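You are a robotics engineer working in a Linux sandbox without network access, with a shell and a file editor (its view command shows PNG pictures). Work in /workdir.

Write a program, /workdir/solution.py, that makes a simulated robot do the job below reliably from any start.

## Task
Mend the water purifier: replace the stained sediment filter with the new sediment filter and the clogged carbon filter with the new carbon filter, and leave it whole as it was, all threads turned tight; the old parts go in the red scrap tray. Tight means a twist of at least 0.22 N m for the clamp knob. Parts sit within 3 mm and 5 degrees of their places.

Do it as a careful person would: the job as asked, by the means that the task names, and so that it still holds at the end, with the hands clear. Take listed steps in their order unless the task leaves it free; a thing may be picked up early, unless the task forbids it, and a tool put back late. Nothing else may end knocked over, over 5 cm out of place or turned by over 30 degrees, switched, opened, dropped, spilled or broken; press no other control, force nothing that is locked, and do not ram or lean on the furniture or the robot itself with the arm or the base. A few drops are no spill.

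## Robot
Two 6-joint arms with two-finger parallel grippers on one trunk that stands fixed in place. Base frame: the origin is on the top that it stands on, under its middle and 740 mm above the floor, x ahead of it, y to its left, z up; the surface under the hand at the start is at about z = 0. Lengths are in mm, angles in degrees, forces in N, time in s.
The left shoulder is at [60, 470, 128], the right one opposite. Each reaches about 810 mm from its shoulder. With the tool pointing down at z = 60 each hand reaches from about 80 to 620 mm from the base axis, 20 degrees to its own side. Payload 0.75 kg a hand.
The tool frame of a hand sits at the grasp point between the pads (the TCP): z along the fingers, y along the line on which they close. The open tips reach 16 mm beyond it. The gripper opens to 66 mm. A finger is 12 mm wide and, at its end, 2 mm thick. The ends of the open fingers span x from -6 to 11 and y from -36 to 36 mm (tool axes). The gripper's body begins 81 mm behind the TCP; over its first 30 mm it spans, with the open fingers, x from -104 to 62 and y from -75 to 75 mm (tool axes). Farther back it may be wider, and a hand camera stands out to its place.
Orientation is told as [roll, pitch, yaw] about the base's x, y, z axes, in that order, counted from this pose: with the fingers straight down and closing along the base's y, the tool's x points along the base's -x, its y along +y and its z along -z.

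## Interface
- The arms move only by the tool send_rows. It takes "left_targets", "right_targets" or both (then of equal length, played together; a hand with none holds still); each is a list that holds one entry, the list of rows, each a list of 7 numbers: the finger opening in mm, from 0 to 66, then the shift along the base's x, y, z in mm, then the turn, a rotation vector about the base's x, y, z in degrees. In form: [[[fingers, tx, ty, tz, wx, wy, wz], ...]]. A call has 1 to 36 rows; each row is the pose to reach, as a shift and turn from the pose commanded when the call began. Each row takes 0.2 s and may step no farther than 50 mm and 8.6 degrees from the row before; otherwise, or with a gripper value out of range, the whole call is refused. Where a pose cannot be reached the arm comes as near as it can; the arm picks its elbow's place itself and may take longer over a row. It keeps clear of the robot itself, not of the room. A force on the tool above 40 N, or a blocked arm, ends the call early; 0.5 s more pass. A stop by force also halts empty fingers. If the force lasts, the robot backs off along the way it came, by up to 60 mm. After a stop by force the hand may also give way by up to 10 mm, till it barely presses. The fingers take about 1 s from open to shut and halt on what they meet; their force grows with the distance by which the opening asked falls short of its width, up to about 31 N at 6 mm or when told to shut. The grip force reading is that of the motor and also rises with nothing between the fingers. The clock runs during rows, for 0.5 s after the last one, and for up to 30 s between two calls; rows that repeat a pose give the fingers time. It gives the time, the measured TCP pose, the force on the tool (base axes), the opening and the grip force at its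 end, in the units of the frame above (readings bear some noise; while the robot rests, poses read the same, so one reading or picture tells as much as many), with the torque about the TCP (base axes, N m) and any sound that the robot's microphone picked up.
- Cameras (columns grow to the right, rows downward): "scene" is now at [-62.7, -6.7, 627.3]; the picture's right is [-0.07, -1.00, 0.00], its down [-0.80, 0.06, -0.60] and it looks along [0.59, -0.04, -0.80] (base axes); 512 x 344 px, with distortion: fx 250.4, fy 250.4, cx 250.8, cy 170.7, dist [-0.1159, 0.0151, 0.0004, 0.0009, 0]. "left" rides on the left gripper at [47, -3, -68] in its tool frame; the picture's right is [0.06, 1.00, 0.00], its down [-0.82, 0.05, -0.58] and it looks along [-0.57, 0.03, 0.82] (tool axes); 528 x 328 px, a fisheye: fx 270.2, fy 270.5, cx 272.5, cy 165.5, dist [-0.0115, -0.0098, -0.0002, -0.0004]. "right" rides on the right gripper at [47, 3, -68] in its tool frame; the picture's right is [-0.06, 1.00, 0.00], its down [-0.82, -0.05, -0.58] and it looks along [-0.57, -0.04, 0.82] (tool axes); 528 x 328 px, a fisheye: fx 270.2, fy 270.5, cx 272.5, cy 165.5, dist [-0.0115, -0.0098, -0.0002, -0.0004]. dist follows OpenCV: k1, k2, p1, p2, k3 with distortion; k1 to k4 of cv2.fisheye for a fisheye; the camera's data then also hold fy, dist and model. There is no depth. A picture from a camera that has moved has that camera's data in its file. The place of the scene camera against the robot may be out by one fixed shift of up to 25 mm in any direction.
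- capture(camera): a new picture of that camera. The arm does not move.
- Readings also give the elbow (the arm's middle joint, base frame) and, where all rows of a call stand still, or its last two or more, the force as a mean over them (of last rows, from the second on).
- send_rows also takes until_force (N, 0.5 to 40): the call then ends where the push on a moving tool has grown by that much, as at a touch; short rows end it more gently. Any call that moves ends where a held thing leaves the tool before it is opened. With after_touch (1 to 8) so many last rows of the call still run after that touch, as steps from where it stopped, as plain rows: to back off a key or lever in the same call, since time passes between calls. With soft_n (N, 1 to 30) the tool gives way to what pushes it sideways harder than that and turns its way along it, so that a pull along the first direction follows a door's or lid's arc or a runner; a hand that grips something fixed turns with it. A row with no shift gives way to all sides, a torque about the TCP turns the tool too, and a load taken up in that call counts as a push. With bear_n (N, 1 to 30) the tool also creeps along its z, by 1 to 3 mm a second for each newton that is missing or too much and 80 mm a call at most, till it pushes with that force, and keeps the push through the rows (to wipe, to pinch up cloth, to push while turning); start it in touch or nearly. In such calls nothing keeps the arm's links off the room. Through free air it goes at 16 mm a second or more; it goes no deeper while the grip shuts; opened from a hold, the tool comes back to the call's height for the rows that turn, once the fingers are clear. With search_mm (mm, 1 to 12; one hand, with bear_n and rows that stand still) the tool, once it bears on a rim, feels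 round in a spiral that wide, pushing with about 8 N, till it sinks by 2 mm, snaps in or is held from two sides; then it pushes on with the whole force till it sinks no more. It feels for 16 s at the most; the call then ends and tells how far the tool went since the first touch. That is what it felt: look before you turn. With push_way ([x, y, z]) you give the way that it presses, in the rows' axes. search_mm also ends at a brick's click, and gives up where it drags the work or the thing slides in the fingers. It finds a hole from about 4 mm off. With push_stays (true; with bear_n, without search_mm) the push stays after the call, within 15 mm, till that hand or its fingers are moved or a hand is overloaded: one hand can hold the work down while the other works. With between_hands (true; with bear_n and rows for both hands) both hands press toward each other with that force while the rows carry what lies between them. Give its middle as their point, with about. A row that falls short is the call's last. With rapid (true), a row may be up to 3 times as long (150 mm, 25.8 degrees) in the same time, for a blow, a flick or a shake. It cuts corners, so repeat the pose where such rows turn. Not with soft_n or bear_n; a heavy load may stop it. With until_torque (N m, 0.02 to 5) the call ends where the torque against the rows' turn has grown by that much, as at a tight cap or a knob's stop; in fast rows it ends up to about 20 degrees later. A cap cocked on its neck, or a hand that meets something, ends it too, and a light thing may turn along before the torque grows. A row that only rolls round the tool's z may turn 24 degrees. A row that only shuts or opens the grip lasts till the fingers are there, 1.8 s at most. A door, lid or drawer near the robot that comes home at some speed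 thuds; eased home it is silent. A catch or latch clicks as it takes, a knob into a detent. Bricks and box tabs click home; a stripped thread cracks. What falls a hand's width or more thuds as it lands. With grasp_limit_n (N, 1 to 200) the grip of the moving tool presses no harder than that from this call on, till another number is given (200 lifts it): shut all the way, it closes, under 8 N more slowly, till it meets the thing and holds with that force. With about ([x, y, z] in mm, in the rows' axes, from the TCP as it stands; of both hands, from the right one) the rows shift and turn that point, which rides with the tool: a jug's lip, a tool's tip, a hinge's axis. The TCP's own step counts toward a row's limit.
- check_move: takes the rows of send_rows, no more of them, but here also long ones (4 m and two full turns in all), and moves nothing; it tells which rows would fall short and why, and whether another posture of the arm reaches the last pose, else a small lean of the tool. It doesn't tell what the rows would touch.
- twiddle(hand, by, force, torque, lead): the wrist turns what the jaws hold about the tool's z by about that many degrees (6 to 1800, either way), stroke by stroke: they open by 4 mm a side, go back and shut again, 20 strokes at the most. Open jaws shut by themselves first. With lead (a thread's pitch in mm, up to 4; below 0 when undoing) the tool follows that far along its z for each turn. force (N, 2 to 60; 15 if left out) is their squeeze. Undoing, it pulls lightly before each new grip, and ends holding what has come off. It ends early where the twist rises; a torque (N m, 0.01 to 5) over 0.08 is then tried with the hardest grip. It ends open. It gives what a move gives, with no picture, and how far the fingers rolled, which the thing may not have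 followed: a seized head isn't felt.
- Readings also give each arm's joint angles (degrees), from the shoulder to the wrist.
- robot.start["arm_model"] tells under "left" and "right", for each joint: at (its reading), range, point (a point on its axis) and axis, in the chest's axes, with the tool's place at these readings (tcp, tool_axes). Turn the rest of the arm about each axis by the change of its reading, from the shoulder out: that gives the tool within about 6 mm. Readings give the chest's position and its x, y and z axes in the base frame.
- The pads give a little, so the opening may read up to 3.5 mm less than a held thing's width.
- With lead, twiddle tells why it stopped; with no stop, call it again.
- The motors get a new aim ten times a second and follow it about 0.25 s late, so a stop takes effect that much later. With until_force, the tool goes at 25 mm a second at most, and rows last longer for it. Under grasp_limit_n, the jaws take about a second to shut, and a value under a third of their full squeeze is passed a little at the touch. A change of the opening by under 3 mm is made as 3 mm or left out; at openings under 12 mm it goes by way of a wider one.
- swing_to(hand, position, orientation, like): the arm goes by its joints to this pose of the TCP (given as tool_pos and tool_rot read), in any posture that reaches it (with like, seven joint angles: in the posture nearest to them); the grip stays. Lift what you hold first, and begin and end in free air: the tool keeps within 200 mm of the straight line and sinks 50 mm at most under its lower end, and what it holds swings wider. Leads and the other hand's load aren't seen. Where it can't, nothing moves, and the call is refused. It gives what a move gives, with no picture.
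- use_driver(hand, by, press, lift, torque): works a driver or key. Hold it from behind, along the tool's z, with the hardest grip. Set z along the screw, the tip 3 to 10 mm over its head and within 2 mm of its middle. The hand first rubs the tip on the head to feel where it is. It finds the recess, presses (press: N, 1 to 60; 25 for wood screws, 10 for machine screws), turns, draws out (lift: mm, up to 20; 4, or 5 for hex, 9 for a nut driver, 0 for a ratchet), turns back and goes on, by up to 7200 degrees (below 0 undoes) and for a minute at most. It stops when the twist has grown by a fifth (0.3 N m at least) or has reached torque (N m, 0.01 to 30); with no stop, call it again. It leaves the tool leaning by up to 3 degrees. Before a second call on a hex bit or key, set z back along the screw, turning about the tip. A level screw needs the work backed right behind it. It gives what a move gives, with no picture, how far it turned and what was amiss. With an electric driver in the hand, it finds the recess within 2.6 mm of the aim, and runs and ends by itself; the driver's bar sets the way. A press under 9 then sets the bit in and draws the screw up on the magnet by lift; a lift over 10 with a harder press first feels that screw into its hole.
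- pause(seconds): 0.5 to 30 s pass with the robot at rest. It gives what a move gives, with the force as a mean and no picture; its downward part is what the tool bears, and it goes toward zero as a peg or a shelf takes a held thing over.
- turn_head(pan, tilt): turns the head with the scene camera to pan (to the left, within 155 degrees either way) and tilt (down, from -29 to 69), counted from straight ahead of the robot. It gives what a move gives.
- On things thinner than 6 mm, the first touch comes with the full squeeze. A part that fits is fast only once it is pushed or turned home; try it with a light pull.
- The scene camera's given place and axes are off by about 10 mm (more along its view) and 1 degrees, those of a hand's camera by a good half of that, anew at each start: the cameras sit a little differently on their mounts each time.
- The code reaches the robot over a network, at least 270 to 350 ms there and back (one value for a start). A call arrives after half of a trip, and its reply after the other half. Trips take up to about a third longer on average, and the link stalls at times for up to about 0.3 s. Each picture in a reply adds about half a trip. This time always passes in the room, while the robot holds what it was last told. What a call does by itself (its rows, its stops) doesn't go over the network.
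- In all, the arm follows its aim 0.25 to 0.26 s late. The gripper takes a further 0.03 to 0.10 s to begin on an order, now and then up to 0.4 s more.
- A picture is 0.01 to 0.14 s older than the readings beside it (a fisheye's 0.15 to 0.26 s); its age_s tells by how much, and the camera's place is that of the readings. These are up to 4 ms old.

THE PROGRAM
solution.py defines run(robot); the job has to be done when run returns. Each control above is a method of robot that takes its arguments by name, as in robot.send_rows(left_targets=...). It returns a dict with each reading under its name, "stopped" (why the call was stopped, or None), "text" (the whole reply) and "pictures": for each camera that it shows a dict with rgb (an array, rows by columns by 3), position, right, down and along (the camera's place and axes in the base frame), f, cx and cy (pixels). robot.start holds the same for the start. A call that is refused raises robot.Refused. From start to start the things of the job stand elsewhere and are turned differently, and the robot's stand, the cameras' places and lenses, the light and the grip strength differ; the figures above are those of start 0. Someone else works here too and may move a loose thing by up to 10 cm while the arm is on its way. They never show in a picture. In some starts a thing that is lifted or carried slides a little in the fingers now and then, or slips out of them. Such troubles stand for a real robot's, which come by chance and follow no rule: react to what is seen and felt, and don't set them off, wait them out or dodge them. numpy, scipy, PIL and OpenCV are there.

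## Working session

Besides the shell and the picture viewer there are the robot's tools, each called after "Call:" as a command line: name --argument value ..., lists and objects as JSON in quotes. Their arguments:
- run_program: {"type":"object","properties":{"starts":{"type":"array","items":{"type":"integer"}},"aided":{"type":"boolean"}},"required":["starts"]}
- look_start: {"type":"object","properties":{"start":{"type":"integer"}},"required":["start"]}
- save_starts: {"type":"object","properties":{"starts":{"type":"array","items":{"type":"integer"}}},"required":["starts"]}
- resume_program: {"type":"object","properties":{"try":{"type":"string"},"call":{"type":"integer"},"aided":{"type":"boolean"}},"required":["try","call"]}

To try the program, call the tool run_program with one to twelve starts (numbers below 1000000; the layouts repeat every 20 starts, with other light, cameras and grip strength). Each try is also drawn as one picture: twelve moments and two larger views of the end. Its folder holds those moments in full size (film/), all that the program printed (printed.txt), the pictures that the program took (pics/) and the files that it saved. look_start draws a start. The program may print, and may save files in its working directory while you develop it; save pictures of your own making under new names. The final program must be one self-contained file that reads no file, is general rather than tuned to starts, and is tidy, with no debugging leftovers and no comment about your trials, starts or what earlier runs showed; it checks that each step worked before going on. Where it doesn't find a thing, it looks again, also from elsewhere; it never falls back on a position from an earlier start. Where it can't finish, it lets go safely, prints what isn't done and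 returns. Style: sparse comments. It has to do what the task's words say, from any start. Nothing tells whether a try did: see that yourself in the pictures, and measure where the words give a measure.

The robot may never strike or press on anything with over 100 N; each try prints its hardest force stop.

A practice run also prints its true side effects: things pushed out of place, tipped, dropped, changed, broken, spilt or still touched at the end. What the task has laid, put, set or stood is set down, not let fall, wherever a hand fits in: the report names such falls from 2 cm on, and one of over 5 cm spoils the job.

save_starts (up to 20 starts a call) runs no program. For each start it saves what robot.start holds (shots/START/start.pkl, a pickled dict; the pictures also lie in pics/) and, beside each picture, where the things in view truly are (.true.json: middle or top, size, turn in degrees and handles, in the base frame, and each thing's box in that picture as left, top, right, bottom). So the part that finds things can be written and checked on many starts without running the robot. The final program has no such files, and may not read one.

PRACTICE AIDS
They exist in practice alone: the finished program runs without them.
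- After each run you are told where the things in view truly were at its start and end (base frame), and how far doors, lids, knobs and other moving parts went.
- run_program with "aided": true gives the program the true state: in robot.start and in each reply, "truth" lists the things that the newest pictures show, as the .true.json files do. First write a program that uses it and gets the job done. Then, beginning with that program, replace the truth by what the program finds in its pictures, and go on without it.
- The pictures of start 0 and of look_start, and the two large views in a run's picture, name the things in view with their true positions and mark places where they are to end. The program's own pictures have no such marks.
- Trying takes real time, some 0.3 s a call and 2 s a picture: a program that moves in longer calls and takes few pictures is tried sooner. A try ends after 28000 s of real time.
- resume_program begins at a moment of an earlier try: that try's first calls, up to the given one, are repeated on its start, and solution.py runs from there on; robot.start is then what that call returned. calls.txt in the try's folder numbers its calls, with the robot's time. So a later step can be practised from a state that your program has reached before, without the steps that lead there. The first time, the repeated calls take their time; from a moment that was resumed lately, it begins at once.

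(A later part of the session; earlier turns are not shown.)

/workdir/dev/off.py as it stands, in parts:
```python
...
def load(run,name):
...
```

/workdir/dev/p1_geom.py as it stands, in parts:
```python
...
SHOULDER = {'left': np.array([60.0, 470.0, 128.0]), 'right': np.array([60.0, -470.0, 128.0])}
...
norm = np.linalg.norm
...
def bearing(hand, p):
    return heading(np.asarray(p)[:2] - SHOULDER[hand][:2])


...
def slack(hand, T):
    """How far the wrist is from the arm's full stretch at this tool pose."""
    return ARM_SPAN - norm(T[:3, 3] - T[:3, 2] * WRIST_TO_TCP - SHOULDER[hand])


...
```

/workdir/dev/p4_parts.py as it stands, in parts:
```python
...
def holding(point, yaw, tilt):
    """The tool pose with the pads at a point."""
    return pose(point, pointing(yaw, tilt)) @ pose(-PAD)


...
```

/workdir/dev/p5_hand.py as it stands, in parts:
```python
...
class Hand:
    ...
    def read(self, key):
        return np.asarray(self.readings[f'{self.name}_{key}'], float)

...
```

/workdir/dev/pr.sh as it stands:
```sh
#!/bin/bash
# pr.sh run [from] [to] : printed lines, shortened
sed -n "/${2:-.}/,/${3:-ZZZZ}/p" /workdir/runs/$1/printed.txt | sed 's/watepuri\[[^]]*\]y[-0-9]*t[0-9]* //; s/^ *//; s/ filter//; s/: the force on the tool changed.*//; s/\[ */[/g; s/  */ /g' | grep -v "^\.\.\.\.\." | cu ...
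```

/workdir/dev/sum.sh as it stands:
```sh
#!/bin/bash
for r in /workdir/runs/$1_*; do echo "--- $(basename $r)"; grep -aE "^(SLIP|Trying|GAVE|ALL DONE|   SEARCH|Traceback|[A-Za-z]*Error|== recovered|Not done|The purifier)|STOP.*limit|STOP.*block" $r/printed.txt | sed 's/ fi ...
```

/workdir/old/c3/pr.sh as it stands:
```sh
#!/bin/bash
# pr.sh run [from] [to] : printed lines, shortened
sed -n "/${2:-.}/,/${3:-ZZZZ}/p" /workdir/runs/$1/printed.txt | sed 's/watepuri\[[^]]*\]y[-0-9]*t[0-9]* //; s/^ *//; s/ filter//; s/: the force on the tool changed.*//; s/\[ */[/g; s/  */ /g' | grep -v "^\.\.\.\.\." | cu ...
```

```bash
cd /workdir; dev/sum.sh 059; ls runs/059_start65 | head -40
```

```text
--- 059_start62
SLIP 143 stained sediment at [151.4 -83.1 55.4] t=375 w 0.0
 SEARCH #157 74s stained sediment [195.8 -74.7 72.8] lean 1 staisedi[176, -77, 76]y-36t0
== recovered 181, t=508
SLIP 265 clogged carbon at [249.8 -162.5 56.8] t=725 w 0.0
 SEARCH #285 109s clogged carbon [248.2 -131.2 76.2] lean 178 clogcarb[234, -125, 76]y-39t0
== recovered 309, t=878
SLIP 403 head at [126.2 -183.7 129. ] t=1117 w 0.0
 SEARCH #412 11s head [91.8 -212.4 15.8] lean 2 filthead[75, -212, 17]y17t0
== recovered 439, t=1201
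SLIP 483 clamp knob at [125.3 70.2 108.9] t=1322 w 0.0
 SEARCH #501 148s clamp knob [59. 70.9 -0.1] lean 8 clamknob[42, 50, 11]y-77t180
Trying to put the clamp knob back: the right hand has no way to take the clamp knob.
 SEARCH #516 118s clamp knob [60.1 69.9 -1.6] lean 171 clamknob[42, 50, 11]y-77t180
Trying to put the clamp knob back: the right hand has no way to take the clamp knob.
 SEARCH #531 98s clamp knob [57.9 71.5 -1. ] lean 8 clamknob[42, 50, 11]y-77t180
Trying to put the clamp knob back: the right hand has no way to take the clamp knob.
 SEARCH #549 141s clamp knob [57.5 72.5 -1.7] lean 172 clamknob[42, 50, 11]y-77t180
Trying to put the clamp knob back: the right hand has no way to take the clamp knob.
GAVE UP put the clamp knob back
--- 059_start63
SLIP 149 stained sediment at [247.3 99.5 28. ] t=397 w 0.0
 SEARCH #165 67s stained sediment [255.1 176. 20.7] lean 90 staisedi[261, 176, 22]y-137t90
== recovered 203, t=567
SLIP 269 clogged carbon at [269.9 2.7 98.6] t=758 w 0.0
 SEARCH #277 31s clogged carbon [153.4 19.8 20.3] lean 90 clogcarb[160, 20, 22]y-86t90
Trying to scrap the clogged carbon: the clogged carbon is not where it was seen.
 SEARCH #295 20s clogged carbon [153.6 20.1 20.2] lean 90 clogcarb[160, 20, 22]y-86t90
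Trying to scrap the clogged carbon: the clogged carbon is not where it was seen.
 SEARCH #315 25s clogged carbon [153.7 20.1 20.2] lean 90 clogcarb[160, 20, 22]y-86t90
Trying to scrap the clogged carbon: the clogged carbon is not where it was seen.
 SEARCH #345 18s clogged carbon [153.9 19.8 20.6] lean 90 clogcarb[160, 20, 22]y-86t90
== recovered 392, t=1165
SLIP 485 head at [177.7 160.5 60.3] t=1406 w 0.0
 SEARCH #494 13s head [117.3 189.5 14.9] lean 1 filthead[121, 191, 17]y-177t0
Trying to put the head back: the head is not where it was seen.
 SEARCH #508 15s head [139.6 93.9 15.3] lean 2 filthead[143, 96, 17]y-178t0
== recovered 534, t=1537
SLIP 589 clamp knob at [185.6 -53.1 128.7] t=1689 w 0.0
 SEARCH #598 35s clamp knob [165.3 -23.6 8.6] lean 1 clamknob[158, -17, 11]y-147t180
== recovered 631, t=1816
Trying to tighten the clamp knob: the clamp knob does not get tight.
== recovered 835, t=2388
Trying to tighten the clamp knob: the clamp knob does not get tight.
== recovered 1003, t=2864
Trying to tighten the clamp knob: the clamp knob does not get tight.
== recovered 1152, t=3279
Trying to tighten the clamp knob: the clamp knob does not get tight.
== recovered 1303, t=3703
Trying to tighten the clamp knob: the clamp knob does not get tight.
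GAVE UP tighten the clamp knob
--- 059_start64
SLIP 138 stained sediment at [129.2 95.5 24.8] t=354 w 0.0
 SEARCH #150 60s stained sediment [139.8 55.1 22. ] lean 90 staisedi[143, 62, 22]y-27t90
== recovered 195, t=539
SLIP 253 clogged carbon at [188.1 -85.5 50.9] t=703 w 0.0
 SEARCH #261 48s clogged carbon [99.4 -18.2 21. ] lean 89 clogcarb[102, -23, 22]y142t90
== recovered 303, t=866
SLIP 364 head at [110.1 170.5 103.6] t=1035 w 0.0
 SEARCH #373 8s head [68.6 200.7 17.7] lean 2 filthead[71, 208, 17]y-111t0
== recovered 398, t=1114
SLIP 440 clamp knob at [224.5 -52.7 144.7] t=1228 w 0.0
 SEARCH #462 161s clamp knob [448.7 80.7 20.4] lean 87 clamknob[115, -115, 11]y26t0
Trying to put the clamp knob back: the left hand has no way to take the clamp knob.
 SEARCH #471 21s clamp knob [505.8 95.6 -8.7] lean 82 clamknob[115, -115, 11]y26t0
Trying to put the clamp knob back: the right hand has no way to take the clamp knob.
 SEARCH #490 196s clamp knob [435.5 76.2 -0.7] lean 6 clamknob[115, -115, 11]y26t0
Trying to put the clamp knob back: the left hand has no way to take the clamp knob.
 SEARCH #508 193s clamp knob [468.6 78.4 1.8] lean 4 clamknob[115, -115, 11]y26t0
Trying to put the clamp knob back: the left hand has no way to take the clamp knob.
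GAVE UP put the clamp knob back
--- 059_start65
Trying to unscrew the clamp knob: the clamp knob is not where it was seen.
== recovered 54, t=127
SLIP 311 stained sediment at [247.2 95. 26.9] t=792 w 0.0
 SEARCH #327 91s stained sediment [264.7 149.7 20.9] lean 90 staisedi[278, 155, 22]y-129t90
== recovered 364, t=968
SLIP 421 clogged carbon at [298.5 11. 53. ] t=1126 w 0.0
 SEARCH #439 73s clogged carbon [318.7 1.2 76.3] lean 2 clogcarb[329, 17, 76]y-128t0
== recovered 466, t=1272
Trying to put the head back: the head is not where it was seen.
== recovered 549, t=1484
Trying to put the head back: the head is not where it was seen.
== recovered 562, t=1523
SLIP 577 head at [67.6 243.6 23.6] t=1566 w 0.0
 SEARCH #586 12s head [32.6 292.8 16.2] lean 1 filthead[41, 295, 17]y-177t0
== recovered 609, t=1644
SLIP 653 clamp knob at [218.7 -39.1 148.4] t=1771 w 0.0
 SEARCH #662 67s clamp knob [131.2 -23.3 10.1] lean 177 clamknob[132, -24, 11]y84t180
== recovered 712, t=1952
ALL DONE
calls.txt
ck_recovered_364.pkl
ck_recovered_466.pkl
ck_recovered_54.pkl
ck_recovered_549.pkl
ck_recovered_562.pkl
ck_recovered_609.pkl
ck_recovered_712.pkl
ck_s0_15.pkl
ck_s10_738.pkl
ck_s11_811.pkl
ck_s12_847.pkl
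ck_s1_39.pkl
ck_s2_273.pkl
ck_s3_293.pkl
ck_s4_296.pkl
ck_s5_384.pkl
ck_s6_408.pkl
ck_s7_490.pkl
ck_s8_534.pkl
ck_s9_639.pkl
ck_trouble_311.pkl
ck_trouble_421.pkl
ck_trouble_48.pkl
ck_trouble_543.pkl
ck_trouble_556.pkl
ck_trouble_577.pkl
ck_trouble_653.pkl
film
film.png
fits.pkl
hunt_316.png
hunt_319.png
hunt_323.png
hunt_327.png
hunt_426.png
hunt_429.png
hunt_433.png
hunt_436.png
hunt_439.png
```

```bash
cd /workdir; W=190 dev/pr.sh 059_start65 "s1 done" "s2 done" | head -150
```

```text
== s1 done at call 39, t=90
look #43 l purifier ok q0.83 c1.00 3.8s [369. 23.6] y-38.0 d [-5. 5.7] skew [-1. 4.] rise -2.4 filthead[383, 22, 135]y-130t0 clamknob[383, 22, 162]y-130t0
look #45 l purifier ok q0.82 c1.00 2.0s [370.6 17.6] y-37.6 d [1.6 -6.1] skew [-1.1 3.8] rise -5.3 filthead[383, 22, 135]y-130t0 clamknob[383, 22, 162]y-130t0
look #48 l purifier FAIL q0.48 c0.97 3.6s [370.6 17.6] y-37.6 d [0. 0.] skew [-1.1 3.8] rise -5.3 filthead[383, 22, 135]y-130t0 clamknob[383, 22, 162]y-130t0
Trying to unscrew the clamp knob: the clamp knob is not where it was seen.
== trouble done at call 48, t=111
look #54 l purifier ok q0.82 c1.00 2.1s [369. 23.1] y-37.9 d [-1.6 5.5] skew [-1. 3.9] rise -2.6 filthead[383, 22, 135]y-130t0 clamknob[383, 22, 162]y-130t0
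== recovered done at call 54, t=127
look #56 l purifier ok q0.84 c1.00 2.3s [368.7 23.2] y-38.0 d [-0.3 0.1] skew [-1. 4.] rise -2.9 filthead[383, 22, 135]y-130t0 clamknob[383, 22, 162]y-130t0
look #58 l purifier ok q0.78 c1.00 1.6s [370.7 17.6] y-37.8 d [2. -5.6] skew [-1. 3.8] rise -5.4 filthead[383, 22, 135]y-130t0 clamknob[383, 22, 162]y-130t0
look #61 l purifier ok q0.79 c1.00 1.7s [370.5 17.3] y-37.8 d [-0.2 -0.3] skew [-1.1 3.7] rise -5.7 filthead[383, 22, 135]y-130t0 clamknob[383, 22, 162]y-130t0
look #64 l purifier ok q0.79 c1.00 2.2s [371.8 15. ] y-37.8 d [1.3 -2.3] skew [-1.1 2.9] rise -2.6 filthead[383, 22, 135]y-130t0 clamknob[383, 22, 162]y-130t0
look #67 l purifier ok q0.79 c1.00 2.5s [370.4 17. ] y-37.8 d [-1.4 2. ] skew [-1.1 3.7] rise -5.6 filthead[383, 22, 135]y-130t0 clamknob[383, 22, 162]y-130t0
look #71 l purifier ok q0.78 c1.00 0.4s [367.7 19.3] y-38.0 d [-2.7 2.3] skew [-1.3 3.8] rise -4.2 filthead[383, 22, 135]y-130t0 clamknob[383, 22, 162]y-130t0
look #75 l purifier ok q0.76 c1.00 0.4s [367.6 20.2] y-38.0 d [-0. 0.9] skew [-1.3 3.8] rise -3.7 filthead[383, 22, 135]y-130t0 clamknob[383, 22, 162]y-130t0
close_in #75 t170 left [367.8 19.4 173.5] z [1.1 -1.5 -57.3] q6 0.0 F [-4.1 5.2 -5.7] Tz 0.04 w 53.9
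look #77 l purifier ok q0.80 c1.00 0.4s [371.7 17.8] y-37.6 d [4.1 -2.4] skew [-1. 4.] rise -7.5 filthead[383, 22, 135]y-130t0 clamknob[383, 22, 162]y-130t0
look #80 l purifier ok q0.81 c1.00 0.4s [370.6 18.1] y-38.1 d [-1.1 0.3] skew [-1. 3.5] rise -3.9 filthead[383, 22, 135]y-130t0 clamknob[383, 22, 162]y-130t0
look #83 l purifier ok q0.81 c1.00 0.3s [370.4 17.9] y-38.1 d [-0.2 -0.2] skew [-1.1 3.3] rise -4.1 filthead[383, 22, 135]y-130t0 clamknob[383, 22, 162]y-130t0
look #88 l purifier ok q0.79 c1.00 0.3s [372.7 15. ] y-37.8 d [2.3 -2.8] skew [-1.2 3. ] rise -3.6 filthead[383, 22, 136]y-130t0 clamknob[383, 22, 163]y-13t0
look #92 l purifier ok q0.81 c1.00 0.2s [370.3 18.2] y-38.1 d [-2.4 3.1] skew [-1.1 3.5] rise -3.9 filthead[383, 22, 136]y-130t0 clamknob[383, 22, 163]y-13t0
look #96 l purifier ok q0.81 c1.00 0.3s [370.5 18.7] y-38.2 d [0.1 0.5] skew [-1.1 3.4] rise -3.7 filthead[383, 22, 136]y-130t0 clamknob[383, 22, 163]y-13t0
look #98 l purifier ok q0.80 c1.00 0.3s [370.8 18.1] y-38.2 d [0.3 -0.6] skew [-1.1 3.4] rise -4.0 filthead[383, 22, 136]y-130t0 clamknob[383, 22, 163]y-13t0
look #103 l purifier ok q0.83 c1.00 0.3s [370.5 13.8] y-37.9 d [-0.3 -4.3] skew [-1.4 3.5] rise -6.1 filthead[383, 22, 136]y-130t0 clamknob[383, 22, 164]y-50t0
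look #113 l purifier ok q0.77 c1.00 0.3s [369.8 18.3] y-38.5 d [-0.7 4.4] skew [-1.1 3.4] rise -3.9 filthead[382, 22, 136]y-130t0 clamknob[383, 22, 164]y-81t0
look #117 l purifier ok q0.79 c1.00 0.4s [369.8 18.3] y-38.4 d [0.1 -0. ] skew [-1. 3.4] rise -4.0 filthead[382, 22, 136]y-130t0 clamknob[383, 22, 164]y-81t0
look #122 l purifier ok q0.75 c1.00 0.6s [370.2 15.3] y-38.2 d [0.4 -3. ] skew [-1.2 3.8] rise -8.5 filthead[382, 22, 136]y-130t0 clamknob[383, 22, 165]y-100t0
look #130 l purifier ok q0.80 c1.00 0.3s [370.1 18.9] y-38.5 d [-0.1 3.6] skew [-0.9 3.4] rise -4.0 filthead[382, 22, 136]y-130t0 clamknob[383, 22, 165]y-132t0
look #134 l purifier ok q0.78 c1.00 0.6s [370. 18.4] y-38.7 d [-0.1 -0.6] skew [-1. 3.4] rise -4.1 filthead[382, 22, 136]y-130t0 clamknob[383, 22, 165]y-132t0
look #139 l purifier ok q0.69 c1.00 0.3s [371.5 14.6] y-38.2 d [1.5 -3.7] skew [-1.1 3.3] rise -6.0 filthead[382, 22, 136]y-130t0 clamknob[383, 22, 166]y-163t0
look #149 l purifier ok q0.78 c1.00 0.4s [370.4 15.9] y-38.6 d [-1. 1.3] skew [-1.3 3.4] rise -5.5 filthead[382, 22, 136]y-131t0 clamknob[383, 22, 166]y121t0
look #153 l purifier ok q0.80 c1.00 1.0s [369.4 18.6] y-39.0 d [-1. 2.7] skew [-1.1 3.4] rise -3.9 filthead[382, 22, 136]y-131t0 clamknob[383, 22, 166]y113t0
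look #157 l purifier ok q0.83 c1.00 0.4s [369.5 18.2] y-39.0 d [0. -0.4] skew [-1.1 3.4] rise -4.1 filthead[382, 22, 136]y-131t0 clamknob[383, 22, 166]y113t0
look #162 l purifier ok q0.70 c1.00 0.8s [371.1 13.1] y-38.7 d [1.6 -5.1] skew [-1.3 2.8] rise -3.3 filthead[382, 22, 136]y-131t0 clamknob[383, 22, 167]y84t0
look #173 l purifier ok q0.80 c1.00 0.6s [370.2 17.9] y-38.7 d [-0.9 4.7] skew [-1. 3.5] rise -4.5 filthead[382, 22, 136]y-131t0 clamknob[383, 22, 167]y14t0
look #177 l purifier ok q0.79 c1.00 0.6s [370.5 19.2] y-38.9 d [0.3 1.3] skew [-0.9 3.5] rise -4.0 filthead[382, 22, 136]y-131t0 clamknob[383, 22, 167]y14t0
look #182 l purifier ok q0.73 c1.00 0.4s [371.1 15.8] y-38.9 d [0.6 -3.4] skew [-1.2 3.4] rise -5.5 filthead[382, 22, 136]y-131t0 clamknob[383, 22, 167]y-129t0
look #189 l purifier ok q0.78 c1.00 1.5s [370. 18.7] y-39.0 d [-1.1 2.9] skew [-1. 3.5] rise -4.1 filthead[382, 22, 136]y-131t0 clamknob[383, 22, 167]y-165t0
look #193 l purifier ok q0.80 c1.00 0.3s [370.3 19. ] y-38.8 d [0.3 0.2] skew [-0.9 3.5] rise -3.6 filthead[382, 22, 136]y-131t0 clamknob[383, 22, 167]y-165t0
look #198 l purifier ok q0.71 c1.00 0.3s [370.1 16.2] y-39.1 d [-0.2 -2.8] skew [-1.3 3.5] rise -6.0 filthead[382, 22, 136]y-131t0 clamknob[383, 22, 168]y43t0
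look #204 l purifier ok q0.77 c1.00 1.2s [370.4 19.1] y-38.9 d [0.3 2.9] skew [-0.8 3.4] rise -3.9 filthead[382, 22, 136]y-131t0 clamknob[383, 22, 168]y43t0
look #209 l purifier ok q0.74 c1.00 0.7s [371.7 14.3] y-38.5 d [1.3 -4.7] skew [-1. 3.2] rise -5.5 filthead[382, 22, 136]y-131t0 clamknob[383, 22, 169]y-1t0
look #220 l purifier ok q0.82 c1.00 0.6s [370.1 19.1] y-38.9 d [-1.6 4.7] skew [-0.8 3.5] rise -4.3 filthead[382, 22, 136]y-131t0 clamknob[383, 22, 169]y-64t0
look #223 l purifier ok q0.79 c1.00 0.4s [370. 18.4] y-39.0 d [-0.1 -0.7] skew [-1. 3.4] rise -3.9 filthead[382, 22, 136]y-131t0 clamknob[383, 22, 169]y-64t0
look #228 l purifier ok q0.74 c1.00 0.4s [370.6 14.4] y-39.0 d [0.7 -4. ] skew [-1.5 3.3] rise -4.2 filthead[383, 22, 136]y-131t0 clamknob[383, 22, 170]y138t0
look #235 l purifier ok q0.77 c1.00 0.6s [371.3 14.3] y-38.7 d [0.7 -0.1] skew [-1.3 3.4] rise -5.3 filthead[383, 22, 136]y-131t0 clamknob[383, 22, 170]y111t0
look #239 l purifier ok q0.78 c1.00 0.8s [370.3 19. ] y-38.9 d [-1. 4.7] skew [-1. 3.6] rise -3.9 filthead[383, 22, 136]y-131t0 clamknob[383, 22, 170]y111t0
look #243 l purifier ok q0.76 c1.00 0.6s [370.1 18.4] y-38.8 d [-0.2 -0.6] skew [-1.1 3.5] rise -4.0 filthead[383, 22, 136]y-131t0 clamknob[383, 22, 170]y111t0
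inspect #247 clamp knob ok [-0.5 -0.6 18. ] axis [1.6 2.9] at [370.7 16. 162.3] y-177.8 clamknob[382, 22, 172]y-26t7
look #247 l purifier ok q0.81 c1.00 1.0s [367.4 12.8] y-39.0 d [-2.7 -5.6] skew [-2.1 3.4] rise -5.1 filthead[383, 22, 136]y-131t0 clamknob[382, 22, 172]y-26t7
look #251 l purifier ok q0.71 c1.00 0.5s [368. 20.5] y-39.1 d [0.6 7.7] skew [-1.5 5.6] rise -13.6 filthead[383, 22, 136]y-131t0 clamknob[383, 22, 170]y-36t2
look #258 l purifier FAIL q0.43 c1.00 0.3s [368. 20.5] y-39.1 d [0. 0.] skew [-1.5 5.6] rise -13.6 filthead[383, 22, 136]y-131t0 clamknob[383, 22, 170]y-73t0
look #258 l purifier ok q0.78 c1.00 9.0s [370.1 18.6] y-38.9 d [2.1 -1.9] skew [-1. 3.5] rise -3.8 filthead[383, 22, 136]y-131t0 clamknob[383, 22, 170]y-73t0
look #260 l purifier ok q0.80 c1.00 0.3s [370.3 18.4] y-38.9 d [0.2 -0.2] skew [-1.1 3.4] rise -3.9 filthead[383, 22, 136]y-131t0 clamknob[383, 22, 170]y-73t0
inspect #263 clamp knob ok [-1.2 -0.5 23.9] axis [2.9 1.2] at [368.9 19.4 182.2] y-38.7 clamknob[381, 24, 194]y-73t0
look #263 l purifier ok q0.68 c1.00 0.4s [370.6 12.8] y-38.6 d [0.3 -5.6] skew [-1.8 3.4] rise -4.6 filthead[383, 22, 136]y-131t0 clamknob[381, 24, 194]y-73t0
lift #264 t660 left [367. 18. 209.5] z [1.3 -3.3 -57.2] q6 -165.4 F [-3.2 4.6 -1.2] Tz 0.05 w 33.2
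carry #266 t668 left [149. -58.2 68. ] z [0.5 1.9 -57.3] q6 4.1 F [0.1 -1.2 2.9] Tz -0.06 w 33.2
inspect #267 clamp knob ok [-1.6 -0.4 24.1] axis [3.1 0.8] at [149.2 -59. 43.9] y104.8 clamknob[166, -56, 56]y72t1
bear -2.1 #269 t673 left [148.5 -59.7 22.1] z [0.3 2.7 -57.2] q6 4.2 F [0.2 -2.8 6.1] Tz -0.03 w 33.2
bear -2.1 #270 t675 left [148.5 -59.6 22.1] z [0.3 2.7 -57.2] q6 4.2 F [0.3 -2.4 5. ] Tz -0.05 w 33.2
look #273 l clamp knob ok q0.76 c0.87 0.2s [151.3 -58.9] y104.6 d [2.7 1.2] skew [-1.2 3.4] rise -3.8 clamknob[166, -57, 11]y72t0
== s2 done at call 273, t=680
```

```bash
cd /workdir; sed -n '44,50p;83,135p' runs/059_start65/calls.txt | cut -c1-200; python3 - <<'E'
import pickle,numpy as np
np.set_printoptions(precision=1,suppress=True,linewidth=200)
L=pickle.load(open('runs/059_start65/log.pkl','rb'))
for i,(n,k,o) in enumerate(L):
    if 82<=i+1<=135 and n=='send_rows':
        r=np.array(k['left_targets'][0]); print(i+1,len(r),r[-1],'|',np.array(o['left_tool_pos']),np.array(o['left_tool_rot']),'q',np.array(o['left_joint angles']),'w',o['left_gripper_width'],o['stopped'])
E
```

```text
44 106.7 s send_rows
45 107.0 s capture
46 110.3 s send_rows
47 111.4 s send_rows
48 111.7 s capture
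49 116.1 s send_rows
50 117.3 s send_rows
83 192.8 s capture
84 194.9 s send_rows
85 197.3 s send_rows
86 199.0 s send_rows
87 200.4 s send_rows
88 200.7 s capture
89 207.2 s send_rows
90 210.9 s send_rows
91 214.5 s send_rows
92 214.9 s capture
93 218.9 s send_rows
94 222.6 s send_rows
95 226.2 s send_rows
96 226.5 s capture
97 230.7 s send_rows
98 231.0 s capture
99 233.4 s send_rows
100 237.8 s send_rows
101 239.6 s send_rows
102 241.3 s send_rows
103 241.6 s capture
104 244.2 s send_rows
105 246.0 s send_rows
106 248.5 s send_rows
107 250.7 s send_rows
108 253.2 s send_rows
109 255.8 s send_rows
110 258.6 s send_rows
111 265.0 s send_rows
112 268.8 s send_rows
113 269.1 s capture
114 273.2 s send_rows
115 276.8 s send_rows
116 280.4 s send_rows
117 280.7 s capture
118 283.1 s send_rows
119 287.6 s send_rows
120 289.4 s send_rows
121 291.0 s send_rows
122 291.3 s capture
123 294.4 s send_rows
124 296.9 s send_rows
125 299.4 s send_rows
126 302.4 s send_rows
127 305.5 s send_rows
128 311.8 s send_rows
129 315.8 s send_rows
130 316.1 s capture
131 320.5 s send_rows
132 324.1 s send_rows
133 327.7 s send_rows
134 328.1 s capture
135 330.6 s send_rows
82 15 [54.  -1.3 -0.9  5.8 -0.6 -0.5  0.1] | [379.4  10.3 180.2] [  0.8   6.9 139.3] q [  55.6   41.3    0.    36.4   -1.    95.4 -165.4] w 53.9 None
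84 3 [ 0.  0. -0.  0. -0. -0. -0.] | [379.9  10.9 184.4] [  0.8   7.1 139.4] q [  55.5   41.3    0.    35.5   -1.1   96.1 -165.4] w 34.6 None
85 18 [  0.    0.    0.    1.1 -24.8  22.3 328.3] | [381.3   7.8 187. ] [   6.     0.5 -104.4] q [ 56.8  52.8   0.   12.8  -4.7 110.2 -49.5] w 35.0 None
86 3 [52.  0. -0.  0.  0. -0. -0.] | [380.1  10.1 185.9] [   5.5    1.1 -103.9] q [ 56.8  52.6   0.   13.4  -4.9 110.6 -49. ] w 51.8 None
87 7 [  52.     0.    -0.     0.    10.5    0.8 -115.5] | [375.7  11.8 181.1] [   1.2    3.4 -153.9] q [ 56.6  52.7   0.   14.   -3.5 111.5 -98.7] w 51.8 None
89 26 [ 52.    5.7  -2.1  -1.5  -0.2  -3.4 -66.6] | [383.9  11.  177.2] [  2.6   4.4 139.3] q [  54.3   45.4    0.    29.2    1.5  100.5 -166.3] w 51.8 None
90 14 [52.  -2.5 -1.3  1.4 -0.1 -3.3  0.4] | [382.1   9.1 174.7] [  0.5   7.1 139.2] q [  55.5   41.8    0.    36.5   -1.3   94.7 -165.5] w 51.8 None
91 14 [52.  -0.7  0.6  3.1 -0.1  0.1  0.3] | [382.3  10.6 179.6] [  0.6   7.1 139.7] q [  55.4   41.7    0.    35.6   -1.2   95.6 -165.2] w 51.8 None
93 14 [52.  -2.4  0.4 -0.4  0.4  0.5 -0.2] | [379.3   9.8 184.3] [  0.8   6.9 139.6] q [  55.6   41.8    0.    34.7   -1.    96.6 -165. ] w 51.8 None
94 14 [52.   0.6  1.2 -3.9  0.4  0.2 -0.1] | [380.1  11.  174.1] [  0.5   6.3 139.4] q [  55.5   41.7    0.    36.8   -1.2   95.3 -165.3] w 51.8 None
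95 14 [52.  -0.2  0.   3.7 -0.2 -0.1  0.1] | [378.2  12.6 181.5] [  0.5   6.3 139.6] q [  55.6   41.5    0.    35.7   -1.2   96.6 -165.1] w 51.8 None
97 14 [52.   1.7 -1.  -2.  -0.2 -0.1 -0.1] | [380.4  10.8 177.8] [  0.6   6.5 139.5] q [  55.5   41.8    0.    35.9   -1.1   95.8 -165.2] w 51.8 None
99 3 [ 0.  0.  0.  0. -0. -0. -0.] | [380.4  10.7 178.2] [  0.8   6.5 139.6] q [  55.4   41.8    0.    35.9   -1.    95.8 -165.2] w 32.9 None
100 18 [  0.    0.    0.    1.1 -42.5  24.3 326.3] | [380.2   9.  178.4] [ -2.4   4.4 108.8] q [ 55.6  45.5   0.   28.7  -1.1 100.9 164.2] w 32.2 None
101 3 [52.  0.  0.  0. -0. -0.  0.] | [379.3   9.4 178.5] [ -2.2   4.3 108.9] q [ 55.6  45.4   0.   29.   -1.  100.9 164.3] w 52.1 None
102 18 [  52.     0.     0.     0.    37.9  -16.2 -326.7] | [379.6  12.  184.7] [-3.  -0.6 51.9] q [ 55.6  52.7   0.   13.3  -1.5 111.2 106.8] w 52.1 None
104 36 [  52.     0.9   -3.5   -1.5   25.6   -7.6 -203.2] | [378.4  14.3 180.3] [-1.5 -1.6 32.7] q [ 55.6  52.5   0.   14.6  -1.6 111.4  87.6] w 52.1 None
105 36 [  52.     2.1   -5.9    2.9   22.6   -5.9 -190. ] | [377.3  15.1 179.7] [-0.6 -1.7 16. ] q [ 55.6  51.9   0.   16.   -1.5 111.   71. ] w 52.1 None
106 36 [  52.     3.3   -7.     3.4   22.2   -5.8 -189.2] | [377.1  15.5 181.8] [  0.3  -1.9 -14. ] q [ 55.6  52.4   0.   14.4  -1.6 112.   41. ] w 52.1 None
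107 36 [  52.     3.6   -7.9    1.1   22.3   -6.6 -186.1] | [377.5  16.  173.6] [  1.8  -0.5 -39.9] q [ 55.7  54.5   0.   12.1  -2.  113.4  14.9] w 52.1 None
108 36 [  52.    16.5   -6.7    5.8   22.8   -5.3 -179.1] | [375.6  17.3 176. ] [  1.5   0.7 -70.8] q [ 55.7  53.2   0.   14.1  -1.8 112.9 -15.8] w 52.1 None
109 36 [  52.     1.6  -10.5    7.6   13.9   -5.5 -149.3] | [375.   17.1 176.1] [   0.7    1.2 -101.2] q [ 55.7  54.2   0.   12.2  -1.6 114.  -46.2] w 52.1 None
110 25 [  52.     5.8   -9.8    6.6    9.2   -6.3 -119.1] | [379.5  15.4 177.2] [   1.     1.8 -144. ] q [ 55.5  53.8   0.   12.8  -2.  112.6 -89.3] w 52.5 None
111 28 [ 52.    1.3  -8.1   3.7   4.4  -5.7 -76.6] | [375.6   5.9 178.1] [ -2.2   4.3 138. ] q [  57.    48.2    0.    23.7   -3.4  104.5 -166. ] w 52.1 None
112 15 [52.   5.2  1.4  2.9 -4.3 -0.8  0.7] | [379.7   8.7 180.9] [  0.3   7.7 139.1] q [  55.9   40.9    0.    36.9   -1.7   94.6 -165.4] w 52.1 None
114 14 [52.  -0.6  2.5 -1.3  0.5  1.2  0.3] | [379.3   9.5 183.5] [  0.9   7.1 139.5] q [  55.6   41.6    0.    35.    -1.    96.2 -165.1] w 52.1 None
115 14 [52.  -0.2  1.7 -3.2  0.6  0.3  0. ] | [380.2  12.3 182.6] [  0.7   6.5 139.6] q [  55.4   41.6    0.    35.3   -1.    96.6 -165.3] w 52.1 None
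116 14 [52.  -1.1 -1.1 -2.5  0.1 -0.  -0.1] | [377.7  10.3 182.2] [  0.6   6.6 139.3] q [  55.7   41.6    0.    35.4   -1.1   96.4 -165.3] w 52.1 None
118 3 [ 0.  0.  0. -0. -0.  0.  0.] | [379.3  10.7 176.7] [  0.5   6.5 139.4] q [  55.6   41.6    0.    36.4   -1.3   95.6 -165.3] w 34.3 None
119 18 [  0.    0.    0.    1.1 -40.5  20.4 326.9] | [380.1   7.8 177.1] [ -2.5   4.7 108.6] q [ 55.7  45.1   0.   29.7  -1.2 100.  164.1] w 32.5 None
120 3 [52.  0.  0.  0. -0.  0.  0.] | [377.2  10.5 178.5] [ -2.    3.9 108.9] q [ 55.7  44.9   0.   29.8  -0.9 101.  164.4] w 52.5 None
121 18 [  52.     0.     0.     0.    36.1  -15.1 -327.1] | [377.9  13.9 185. ] [-2.5 -1.2 44.2] q [ 55.7  51.6   0.   15.4  -1.7 110.7  99.2] w 52.5 None
123 36 [  52.     2.    -5.     0.    25.3   -7.6 -201.3] | [378.   14.8 180.5] [-0.4 -2.6 12.4] q [ 55.9  52.6   0.   14.4  -2.4 111.7  67.3] w 52.5 None
124 36 [  52.     2.1   -6.4    4.5   24.    -6.3 -190.4] | [376.2  14.9 182.4] [  1.2  -2.5 -18.1] q [ 56.1  53.1   0.   13.1  -2.6 112.6  36.9] w 52.5 None
125 36 [  52.     4.2   -7.1    2.6   23.8   -6.8 -185.8] | [376.6  15.1 173.6] [  2.6  -0.4 -49.3] q [ 56.1  54.4   0.   12.3  -2.9 113.3   5.7] w 52.5 None
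126 36 [  52.    15.    -6.1    8.7   21.5   -5.9 -169.7] | [376.9  14.5 175.3] [  2.3   1.4 -96. ] q [ 56.1  54.6   0.   11.5  -2.9 113.5 -41.1] w 52.5 None
127 33 [  52.     3.6   -7.1    9.7   11.3   -5.8 -124. ] | [378.7  17.8 174.7] [  -0.2    2.8 -147.6] q [ 55.8  54.6   0.   11.6  -3.1 113.8 -93. ] w 52.5 None
128 27 [ 52.    1.8 -10.4   7.9   2.5  -5.  -73.1] | [373.2   4.  195.8] [ -0.5   5.5 138.2] q [  56.8   50.3    0.    16.    -2.1  108.5 -165.8] w 52.5 None
129 16 [52.   7.3  3.4 -9.2 -2.6 -1.   0.8] | [378.    6.5 182.5] [  0.8   7.6 138.7] q [  56.    41.5    0.    35.6   -1.2   95.3 -165.6] w 52.5 None
131 15 [52.   1.   5.1 -2.2  0.7  0.9  0.9] | [379.6  11.4 184.4] [  0.7   6.6 139.7] q [  55.5   41.8    0.    34.5   -1.    97.1 -165. ] w 52.5 None
132 14 [52.  -0.6  0.2 -3.5  0.1  0.2 -0.2] | [378.6  12.7 174.6] [  0.9   5.9 139.4] q [  55.4   41.1    0.    37.6   -0.7   95.2 -165.4] w 52.5 None
133 14 [52.   0.4 -1.1  3.9 -0.2 -0.5  0.1] | [380.3  10.7 175.1] [  0.5   6.5 139.5] q [  55.5   41.5    0.    36.9   -1.2   95.1 -165.2] w 52.5 None
135 3 [ 0.  0.  0. -0. -0.  0.  0.] | [379.5  11.  175.2] [  0.6   6.4 139.5] q [  55.6   41.5    0.    37.    -1.1   95.2 -165.2] w 34.6 None
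```

```bash
cd /workdir; python3 - <<'E'
import pickle,numpy as np
np.set_printoptions(precision=1,suppress=True,linewidth=200)
L=pickle.load(open('runs/059_start65/log.pkl','rb'))
for i in (76,85,100,102,104):
    n,k,o=L[i-1]; print(i,list(o.keys())[:40] if i==76 else '',[l for l in o['text'].split('\n') if not l.startswith(('left_','right_','chest','head','time'))])
for i,(n,k,o) in enumerate(L):
    if 40<=i+1<=85 and n=='send_rows' and 'left_targets' in k:
        r=np.array(k['left_targets'][0]); print(i+1,len(r),r[-1],'|',np.array(o['left_tool_pos']),np.array(o['left_tool_rot']),'q',np.array(o['left_joint angles']),'short' in o['text'])
E
```

```text
76 ['stopped', 'text', 'time_s', 'left_tool_pos', 'left_tool_rot', 'left_contact_force', 'left_torque', 'left_gripper_width', 'left_grasp_force', 'left_joint angles', 'left_elbow', 'left hand out of reach, approached as far as the arm can', 'right_tool_pos', 'right_tool_rot', 'right_contact_force', 'right_torque', 'right_gripper_width', 'right_grasp_force', 'right_joint angles', 'right_elbow', "left joints allow a turn about the tool's z of", 'chest position', 'chest axes', 'head pan, tilt', 'truth'] ['left hand out of reach, approached as far as the arm can: row 5 (row 5: the arm is stretched; short by 2.0 mm and 11.0 degrees)', "left joints allow a turn about the tool's z of: [90.0, -250.0]"]
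85  ['left hand out of reach, approached as far as the arm can: row 7 (row 7: the arm is stretched; short by 1.0 mm and 19.0 degrees)', "left joints allow a turn about the tool's z of: [120.0, -220.0]"]
100  ["left joints allow a turn about the tool's z of: [340.0, -10.0]"]
102  ['left hand out of reach, approached as far as the arm can: row 4 (row 4: the arm is stretched; short by 2.0 mm and 19.0 degrees)', "left joints allow a turn about the tool's z of: [280.0, -60.0]"]
104  ['left hand out of reach, approached as far as the arm can: row 6 (row 6: the arm is stretched; short by 2.0 mm and 4.0 degrees)', "left joints allow a turn about the tool's z of: [260.0, -80.0]"]
42 16 [  66.   101.7 -352.5  -27.3   -5.6   -7.4  -34.7] | [360.8  47.8 272.4] [  1.1 -12.  -54.8] q [54.9 28.7  0.  40.9 -1.1 98.5 -0.1] False
44 7 [ 54.   19.2 -34.2 -54.9   4.9   3.5  -0.6] | [377.1  20.5 224.3] [  0.9  -6.2 -55.6] q [ 55.1  47.5   0.   15.6  -0.9 110.8  -0.9] True
46 15 [ 54.    4.7 -12.5 -15.    0.4   0.1   0.6] | [376.8  18.1 217.3] [  1.   -5.6 -55.7] q [ 55.3  48.8   0.   14.4  -1.  111.2  -0.8] True
47 14 [ 54.    5.  -10.1  -8.   -0.1  -0.1   0.7] | [380.1  13.1 200.6] [  1.   -4.7 -55.7] q [ 55.3  52.2   0.   11.1  -1.1 112.   -0.8] True
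49 3 [54.  0. -0.  0. -0.  0. -0.] | [380.   12.5 203.9] [  1.   -5.3 -55.7] q [ 55.4  51.6   0.   11.6  -1.1 111.5  -0.7] False
50 8 [54.  -0.5  0.9 37.   0.  -0.   0. ] | [379.6  13.2 205.9] [  1.   -5.3 -55.7] q [ 55.4  51.6   0.   11.3  -1.1 111.9  -0.7] True
51 2 [54.  -8.5 12.3 14.2  0.  -0.   0. ] | [369.9  26.9 215. ] [  1.1  -4.2 -55.7] q [ 55.4  41.5   0.   28.8  -1.1 105.6  -0.6] False
52 17 [  54.  -106.3  372.1   90.8    0.3    0.4   35.4] | [262.2 397.1 330.2] [  1.1  -6.6 -20. ] q [ 20.9 -27.9   0.   96.9  -1.2 104.5   0.5] False
53 16 [  66.    96.7 -355.9  -45.8   -3.1   -4.2  -35.7] | [360.1  44.8 277.6] [  1.1 -10.6 -55.2] q [ 55.2  32.2   0.   33.4  -1.2 103.8  -0.3] False
55 2 [66.  -2.8  1.3  4.1 -1.1 -0.7 -0.3] | [359.3  41.8 273.7] [  1.1 -11.6 -55.8] q [ 55.4  30.8   0.   36.9  -1.  100.8  -0.6] False
57 7 [ 54.   20.8 -28.6 -55.8   4.5   3.3   0.4] | [375.7  17.1 223.8] [  1.1  -6.6 -55.7] q [ 55.5  47.7   0.   15.2  -1.2 110.5  -0.6] False
59 14 [ 54.    6.   -9.1 -14.4   0.6   0.6   0.4] | [375.8  16.9 224. ] [  1.1  -6.7 -55.7] q [ 55.5  47.8   0.   15.1  -1.2 110.5  -0.6] True
60 14 [ 54.    5.9  -8.9 -14.6   0.7   0.6   0.4] | [377.3  14.9 217.1] [  1.1  -6.3 -55.7] q [ 55.5  48.    0.   16.1  -1.2 109.6  -0.6] True
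62 14 [54.   4.4 -7.  -7.4  0.4  0.3  0.5] | [378.1  13.3 212.4] [  1.1  -6.2 -55.3] q [ 55.5  48.6   0.   15.8  -1.2 109.4  -0.2] True
63 14 [54.   3.6 -5.4 -3.5  0.4  0.3  0.1] | [379.9  10.8 207.8] [  1.1  -6.2 -55.3] q [ 55.5  50.8   0.   12.5  -1.2 110.5  -0.2] True
65 14 [54.   1.3 -2.8 -2.7  1.   0.8  0. ] | [378.3  13.  205.2] [  1.1  -5.2 -55.3] q [ 55.5  50.1   0.   14.4  -1.1 110.4  -0.2] True
66 14 [54.   2.9 -5.  -0.7  0.2  0.2  0. ] | [378.4  12.8 205.4] [  1.   -5.3 -55.3] q [ 55.5  50.1   0.   14.3  -1.1 110.4  -0.2] True
68 14 [54.   3.2 -5.2  1.7 -0.3 -0.4  0. ] | [379.2  10.7 206. ] [  0.9  -5.9 -55.4] q [ 55.5  50.5   0.   13.4  -1.  110.2  -0.2] True
69 14 [54.   2.4 -3.1  1.2  0.3 -0.1  0.2] | [379.2  10.7 206. ] [  0.9  -5.9 -55.4] q [ 55.5  50.5   0.   13.4  -0.9 110.2  -0.2] True
70 17 [ 54.    3.   -3.9 -23.4   0.3  -0.1   0.2] | [382.3   7.2 184.6] [  1.2  -5.9 -55. ] q [ 55.6  46.    0.   26.6  -1.3 101.5   0.3] False
72 14 [54.  -2.4  2.1 -4.   0.1  0.  -0.5] | [380.8   8.6 178.5] [  1.4  -5.6 -55.5] q [55.7 44.3  0.  30.9 -1.4 99.1  0. ] False
73 14 [54.  -0.9  0.7  0.6 -0.2  0.  -0. ] | [378.6   8.5 173.4] [  1.1  -5.3 -55.5] q [55.8 43.8  0.  32.9 -1.1 98.1  0. ] False
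74 14 [54.   1.3  0.8  4.4 -0.3 -0.4  0. ] | [379.   10.9 178.2] [  1.3  -5.7 -55.4] q [55.7 42.8  0.  33.9 -1.3 97.7  0. ] False
76 10 [  54.     0.    -0.     0.    10.4   -6.8 -164.5] | [376.9  11.5 184.4] [   2.3   -2.7 -136.2] q [ 54.5  50.3   0.   18.2   2.4 108.8 -80.8] True
78 29 [ 54.    5.   -2.5  -1.    1.1  -8.4 -84.2] | [382.3  10.3 183.7] [  2.6   3.1 139.3] q [  54.3   50.8    0.    17.3    1.9  108.2 -165.9] False
79 14 [54.  -0.4 -1.3 -0.5 -1.  -4.1  0.4] | [381.9   8.5 184.3] [  0.7   7.  139.5] q [  55.5   43.     0.    32.3   -1.2   97.7 -165.3] False
81 15 [54.  -1.9  2.3 -4.1  0.3  0.4  0. ] | [381.3  11.7 171.2] [  0.5   5.7 139.4] q [  55.3   42.4    0.    35.9   -1.    96.  -165.5] False
82 15 [54.  -1.3 -0.9  5.8 -0.6 -0.5  0.1] | [379.4  10.3 180.2] [  0.8   6.9 139.3] q [  55.6   41.3    0.    36.4   -1.    95.4 -165.4] False
84 3 [ 0.  0. -0.  0. -0. -0. -0.] | [379.9  10.9 184.4] [  0.8   7.1 139.4] q [  55.5   41.3    0.    35.5   -1.1   96.1 -165.4] False
85 18 [  0.    0.    0.    1.1 -24.8  22.3 328.3] | [381.3   7.8 187. ] [   6.     0.5 -104.4] q [ 56.8  52.8   0.   12.8  -4.7 110.2 -49.5] True
```

```bash
cd /workdir; cat dev/off.py | head -30; python3 - <<'E'
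import json,glob
exec(''.join(open(f).read() for f in sorted(glob.glob('dev/p[0-5]_*.py'))))
for s in range(20):
    t=json.load(open(f'shots/{s}/pics/000_scene.true.json')); t=t['things'] if isinstance(t,dict) else t
    c=[x for x in t if 'cover' in x['name']][0]; p=np.array([*c['centre'][:2],161.])
    h=min(SHOULDER,key=lambda h:norm(p-SHOULDER[h])); yaw=bearing(h,p)
    f=lambda S,dz=0:next(t for t in range(50) if slack(h,holding(p+Z*dz,yaw,t))>S)
    print(s,p[:2].round(),h,f(12),f(20),f(12,40))
E
```

```text
# offline: load a checkpoint.  exec this, then job=load(run,name)
import glob,pickle,io,sys,time
for f in sorted(glob.glob('/workdir/dev/p[0-9]_*.py')): exec(open(f).read())
np.set_printoptions(precision=1,suppress=True,linewidth=200)
def unpic(d,T,c):
    p=Picture(d); p.pose=T; p.clear=np.unpackbits(c)[:p.clear.size].reshape(p.clear.shape)>0; return p
def load(run,name):
    f=sorted(glob.glob(f'/workdir/runs/{run}/ck_{name}_*.pkl'))[0]; n=int(f.split('_')[-1][:-4])
    L=pickle.load(open(f'/workdir/runs/{run}/log.pkl','rb')); R={}
    import re; n0=re.search(r'CALL0=(\d+)',open(f'/workdir/runs/{run}/solution.py').read()); n0=int(n0[1]) if n0 else 0
    for _,_,o in L[:n-n0]: R.update(o)
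    class U(pickle.Unpickler):
        def persistent_load(s,i): return unpic(*i[1:]) if isinstance(i,tuple) else None if i=='robot' else R if i=='readings' else globals()[i[6:]]
    return U(open(f,'rb')).load()
0 [264. -94.] right 0 0 0
1 [241.  -6.] right 0 0 0
2 [229. -72.] right 0 0 0
3 [356.  23.] left 0 2 5
4 [285.  84.] left 0 0 0
5 [383.  22.] left 4 7 9
6 [268.   1.] left 0 0 0
7 [267. -41.] right 0 0 0
8 [211.  17.] left 0 0 0
9 [303. -10.] right 0 0 1
10 [229. -16.] right 0 0 0
11 [280. -51.] right 0 0 0
12 [214. -25.] right 0 0 0
13 [216.  30.] left 0 0 0
14 [295.  16.] left 0 0 0
15 [341.  25.] left 0 0 3
16 [349.  77.] left 0 0 0
17 [301. -67.] right 0 0 0
18 [333.  17.] left 0 0 3
19 [331. -51.] right 0 0 0
```

```bash
cd /workdir; W=190 dev/pr.sh 059_start65 "s8 done" "SLIP 577" | head -60; grep -c "" runs/059_start65/calls.txt; python3 - <<'E'
import pickle,glob,re
for r in sorted(glob.glob('runs/05[4-9]_*'))+sorted(glob.glob('runs/04[0-9]_*')):
    try: L=pickle.load(open(r+'/log.pkl','rb'))
    except Exception as e: continue
    s=[i+1 for i,(n,k,o) in enumerate(L) if 'out of reach' in o.get('text','')]
    if s: print(r,len(L),s[:30])
E
```

```text
== s8 done at call 534, t=1444
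PLAN 9 ('filter head', 57)
spot #538 purifier ok q0.81 c0.94 1.8s [373.6 16.9 0. ] y-130 puricove[22, -226, 39]y-88t0
choose left head cost 7 spin -5 lean 16 0.7s
look #541 l head ok q0.85 c1.00 2.0s [14.5 232.5] y-89.1 d [-0.5 1.3] skew [-1.5 4.1] rise -2.1 filthead[26, 230, 17]y180t0
choose left head cost 7 spin -4 lean 16 1.6s
look #543 l head FAIL q0.21 c0.65 2.3s [14.5 232.5] y-89.1 d [0. 0.] skew [-1.5 4.1] rise -2.1 filthead[23, 307, 17]y180t0
Trying to put the head back: the filter head is not where it was seen.
== trouble done at call 543, t=1468
look #549 l purifier ok q0.82 c0.93 5.9s [370.7 18.4] y-128.3 d [-0.4 -0.5] skew [-1.2 3.2] rise -1.7 filthead[23, 307, 17]y180t0 clamknob[166, -57, 11]y72t0
== recovered done at call 549, t=1484
spot #551 purifier ok q0.81 c0.94 1.2s [373.6 16.9 0. ] y-130 puricove[22, -226, 39]y-88t0
choose left head cost 5 spin -4 lean 12 0.6s
look #554 l head ok q0.56 c1.00 3.0s [2.6 300.7] y-89.2 d [-11.9 68.2] skew [-1.4 3.5] rise 16.0 filthead[23, 307, 17]y180t0
choose left head cost 5 spin 6 lean 12 1.6s
look #556 l head FAIL q0.34 c1.00 2.4s [2.6 300.7] y-89.2 d [0. 0.] skew [-1.4 3.5] rise 16.0 filthead[23, 307, 17]y180t0
Trying to put the head back: the filter head is not where it was seen.
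== trouble done at call 556, t=1507
look #562 l purifier ok q0.82 c0.94 5.0s [370.4 19.2] y-128.2 d [-0.2 0.7] skew [-1.2 3.2] rise -1.6 filthead[23, 307, 17]y180t0 clamknob[166, -57, 11]y72t0
== recovered done at call 562, t=1523
spot #564 purifier ok q0.80 c0.94 2.9s [373.5 16.9 0. ] y-130 puricove[22, -226, 39]y-88t0
choose left head cost 5 spin 6 lean 12 0.6s
look #567 l head ok q0.94 c1.00 0.9s [6.9 306.9] y-89.6 d [4.2 6.2] skew [-2.4 3.2] rise -2.3 filthead[23, 307, 17]y180t0
choose left head cost 5 spin 5 lean 12 0.7s
look #569 l head ok q0.79 c1.00 2.7s [13.7 310. ] y-89.9 d [6.8 3.1] skew [-0.9 4.3] rise -2.8 filthead[23, 307, 17]y180t0
look #572 l head ok q0.79 c1.00 0.7s [13.3 309.3] y-89.4 d [-0.4 -0.7] skew [-0.8 3.9] rise -2.5 filthead[23, 307, 17]y180t0
close_in #572 t1556 left [14.5 309.5 35.9] z [-2.8 -11.8 -56. ] q6 3.4 F [0.6 1. 1.4] Tz 0.01 w 59.8
seize #573 t1558 left [14.1 309.3 35.9] z [-3. -11.9 -56. ] q6 2.9 F [-0.7 1.8 2.4] Tz -0.09 w 39.5
lift #574 t1560 left [16.1 314.5 54.7] z [-2.6 -10.8 -56.2] q6 2.4 F [-1.1 2.1 -6.5] Tz 0.07 w 39.2
inspect #575 head ok [7.1 -0.4 35.2] axis [-11.8 0.1] at [16. 314.7 18.7] y-88.3 filthead[25, 312, 36]y-179t1
DROP head
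SLIP 577 head at [67.6 243.6 23.6] t=1566 w 0.0
847
runs/055_start55 50 [2]
runs/056_start58 565 [27, 119, 181, 182, 184, 186, 187, 189, 190, 192, 193, 195, 196, 215, 482, 520, 564]
runs/056_start60 250 [26, 145]
runs/059_start62 555 [28, 104, 485]
runs/059_start63 1440 [111, 121, 271, 838, 842, 843, 1006, 1157]
runs/059_start64 518 [25]
runs/059_start65 847 [30, 44, 46, 47, 50, 59, 60, 62, 63, 65, 66, 68, 69, 76, 85, 87, 102, 104, 105, 106, 107, 108, 109, 110, 121, 123, 124, 125, 126, 127]
runs/040_start11 131 [24]
runs/040_start6 151 [23]
runs/044_start4 158 [93]
runs/044_start9 168 [39, 121, 127, 128, 155, 165, 166]
runs/047_start42 83 [26]
runs/047_start43 63 [32]
runs/047_start44 130 [30]
runs/049_start41 361 [251]
runs/049_start44 420 [27, 152, 222, 317]
runs/049_start51 373 [27, 142, 281, 283, 323]
runs/049_start52 450 [26, 168, 320]
```

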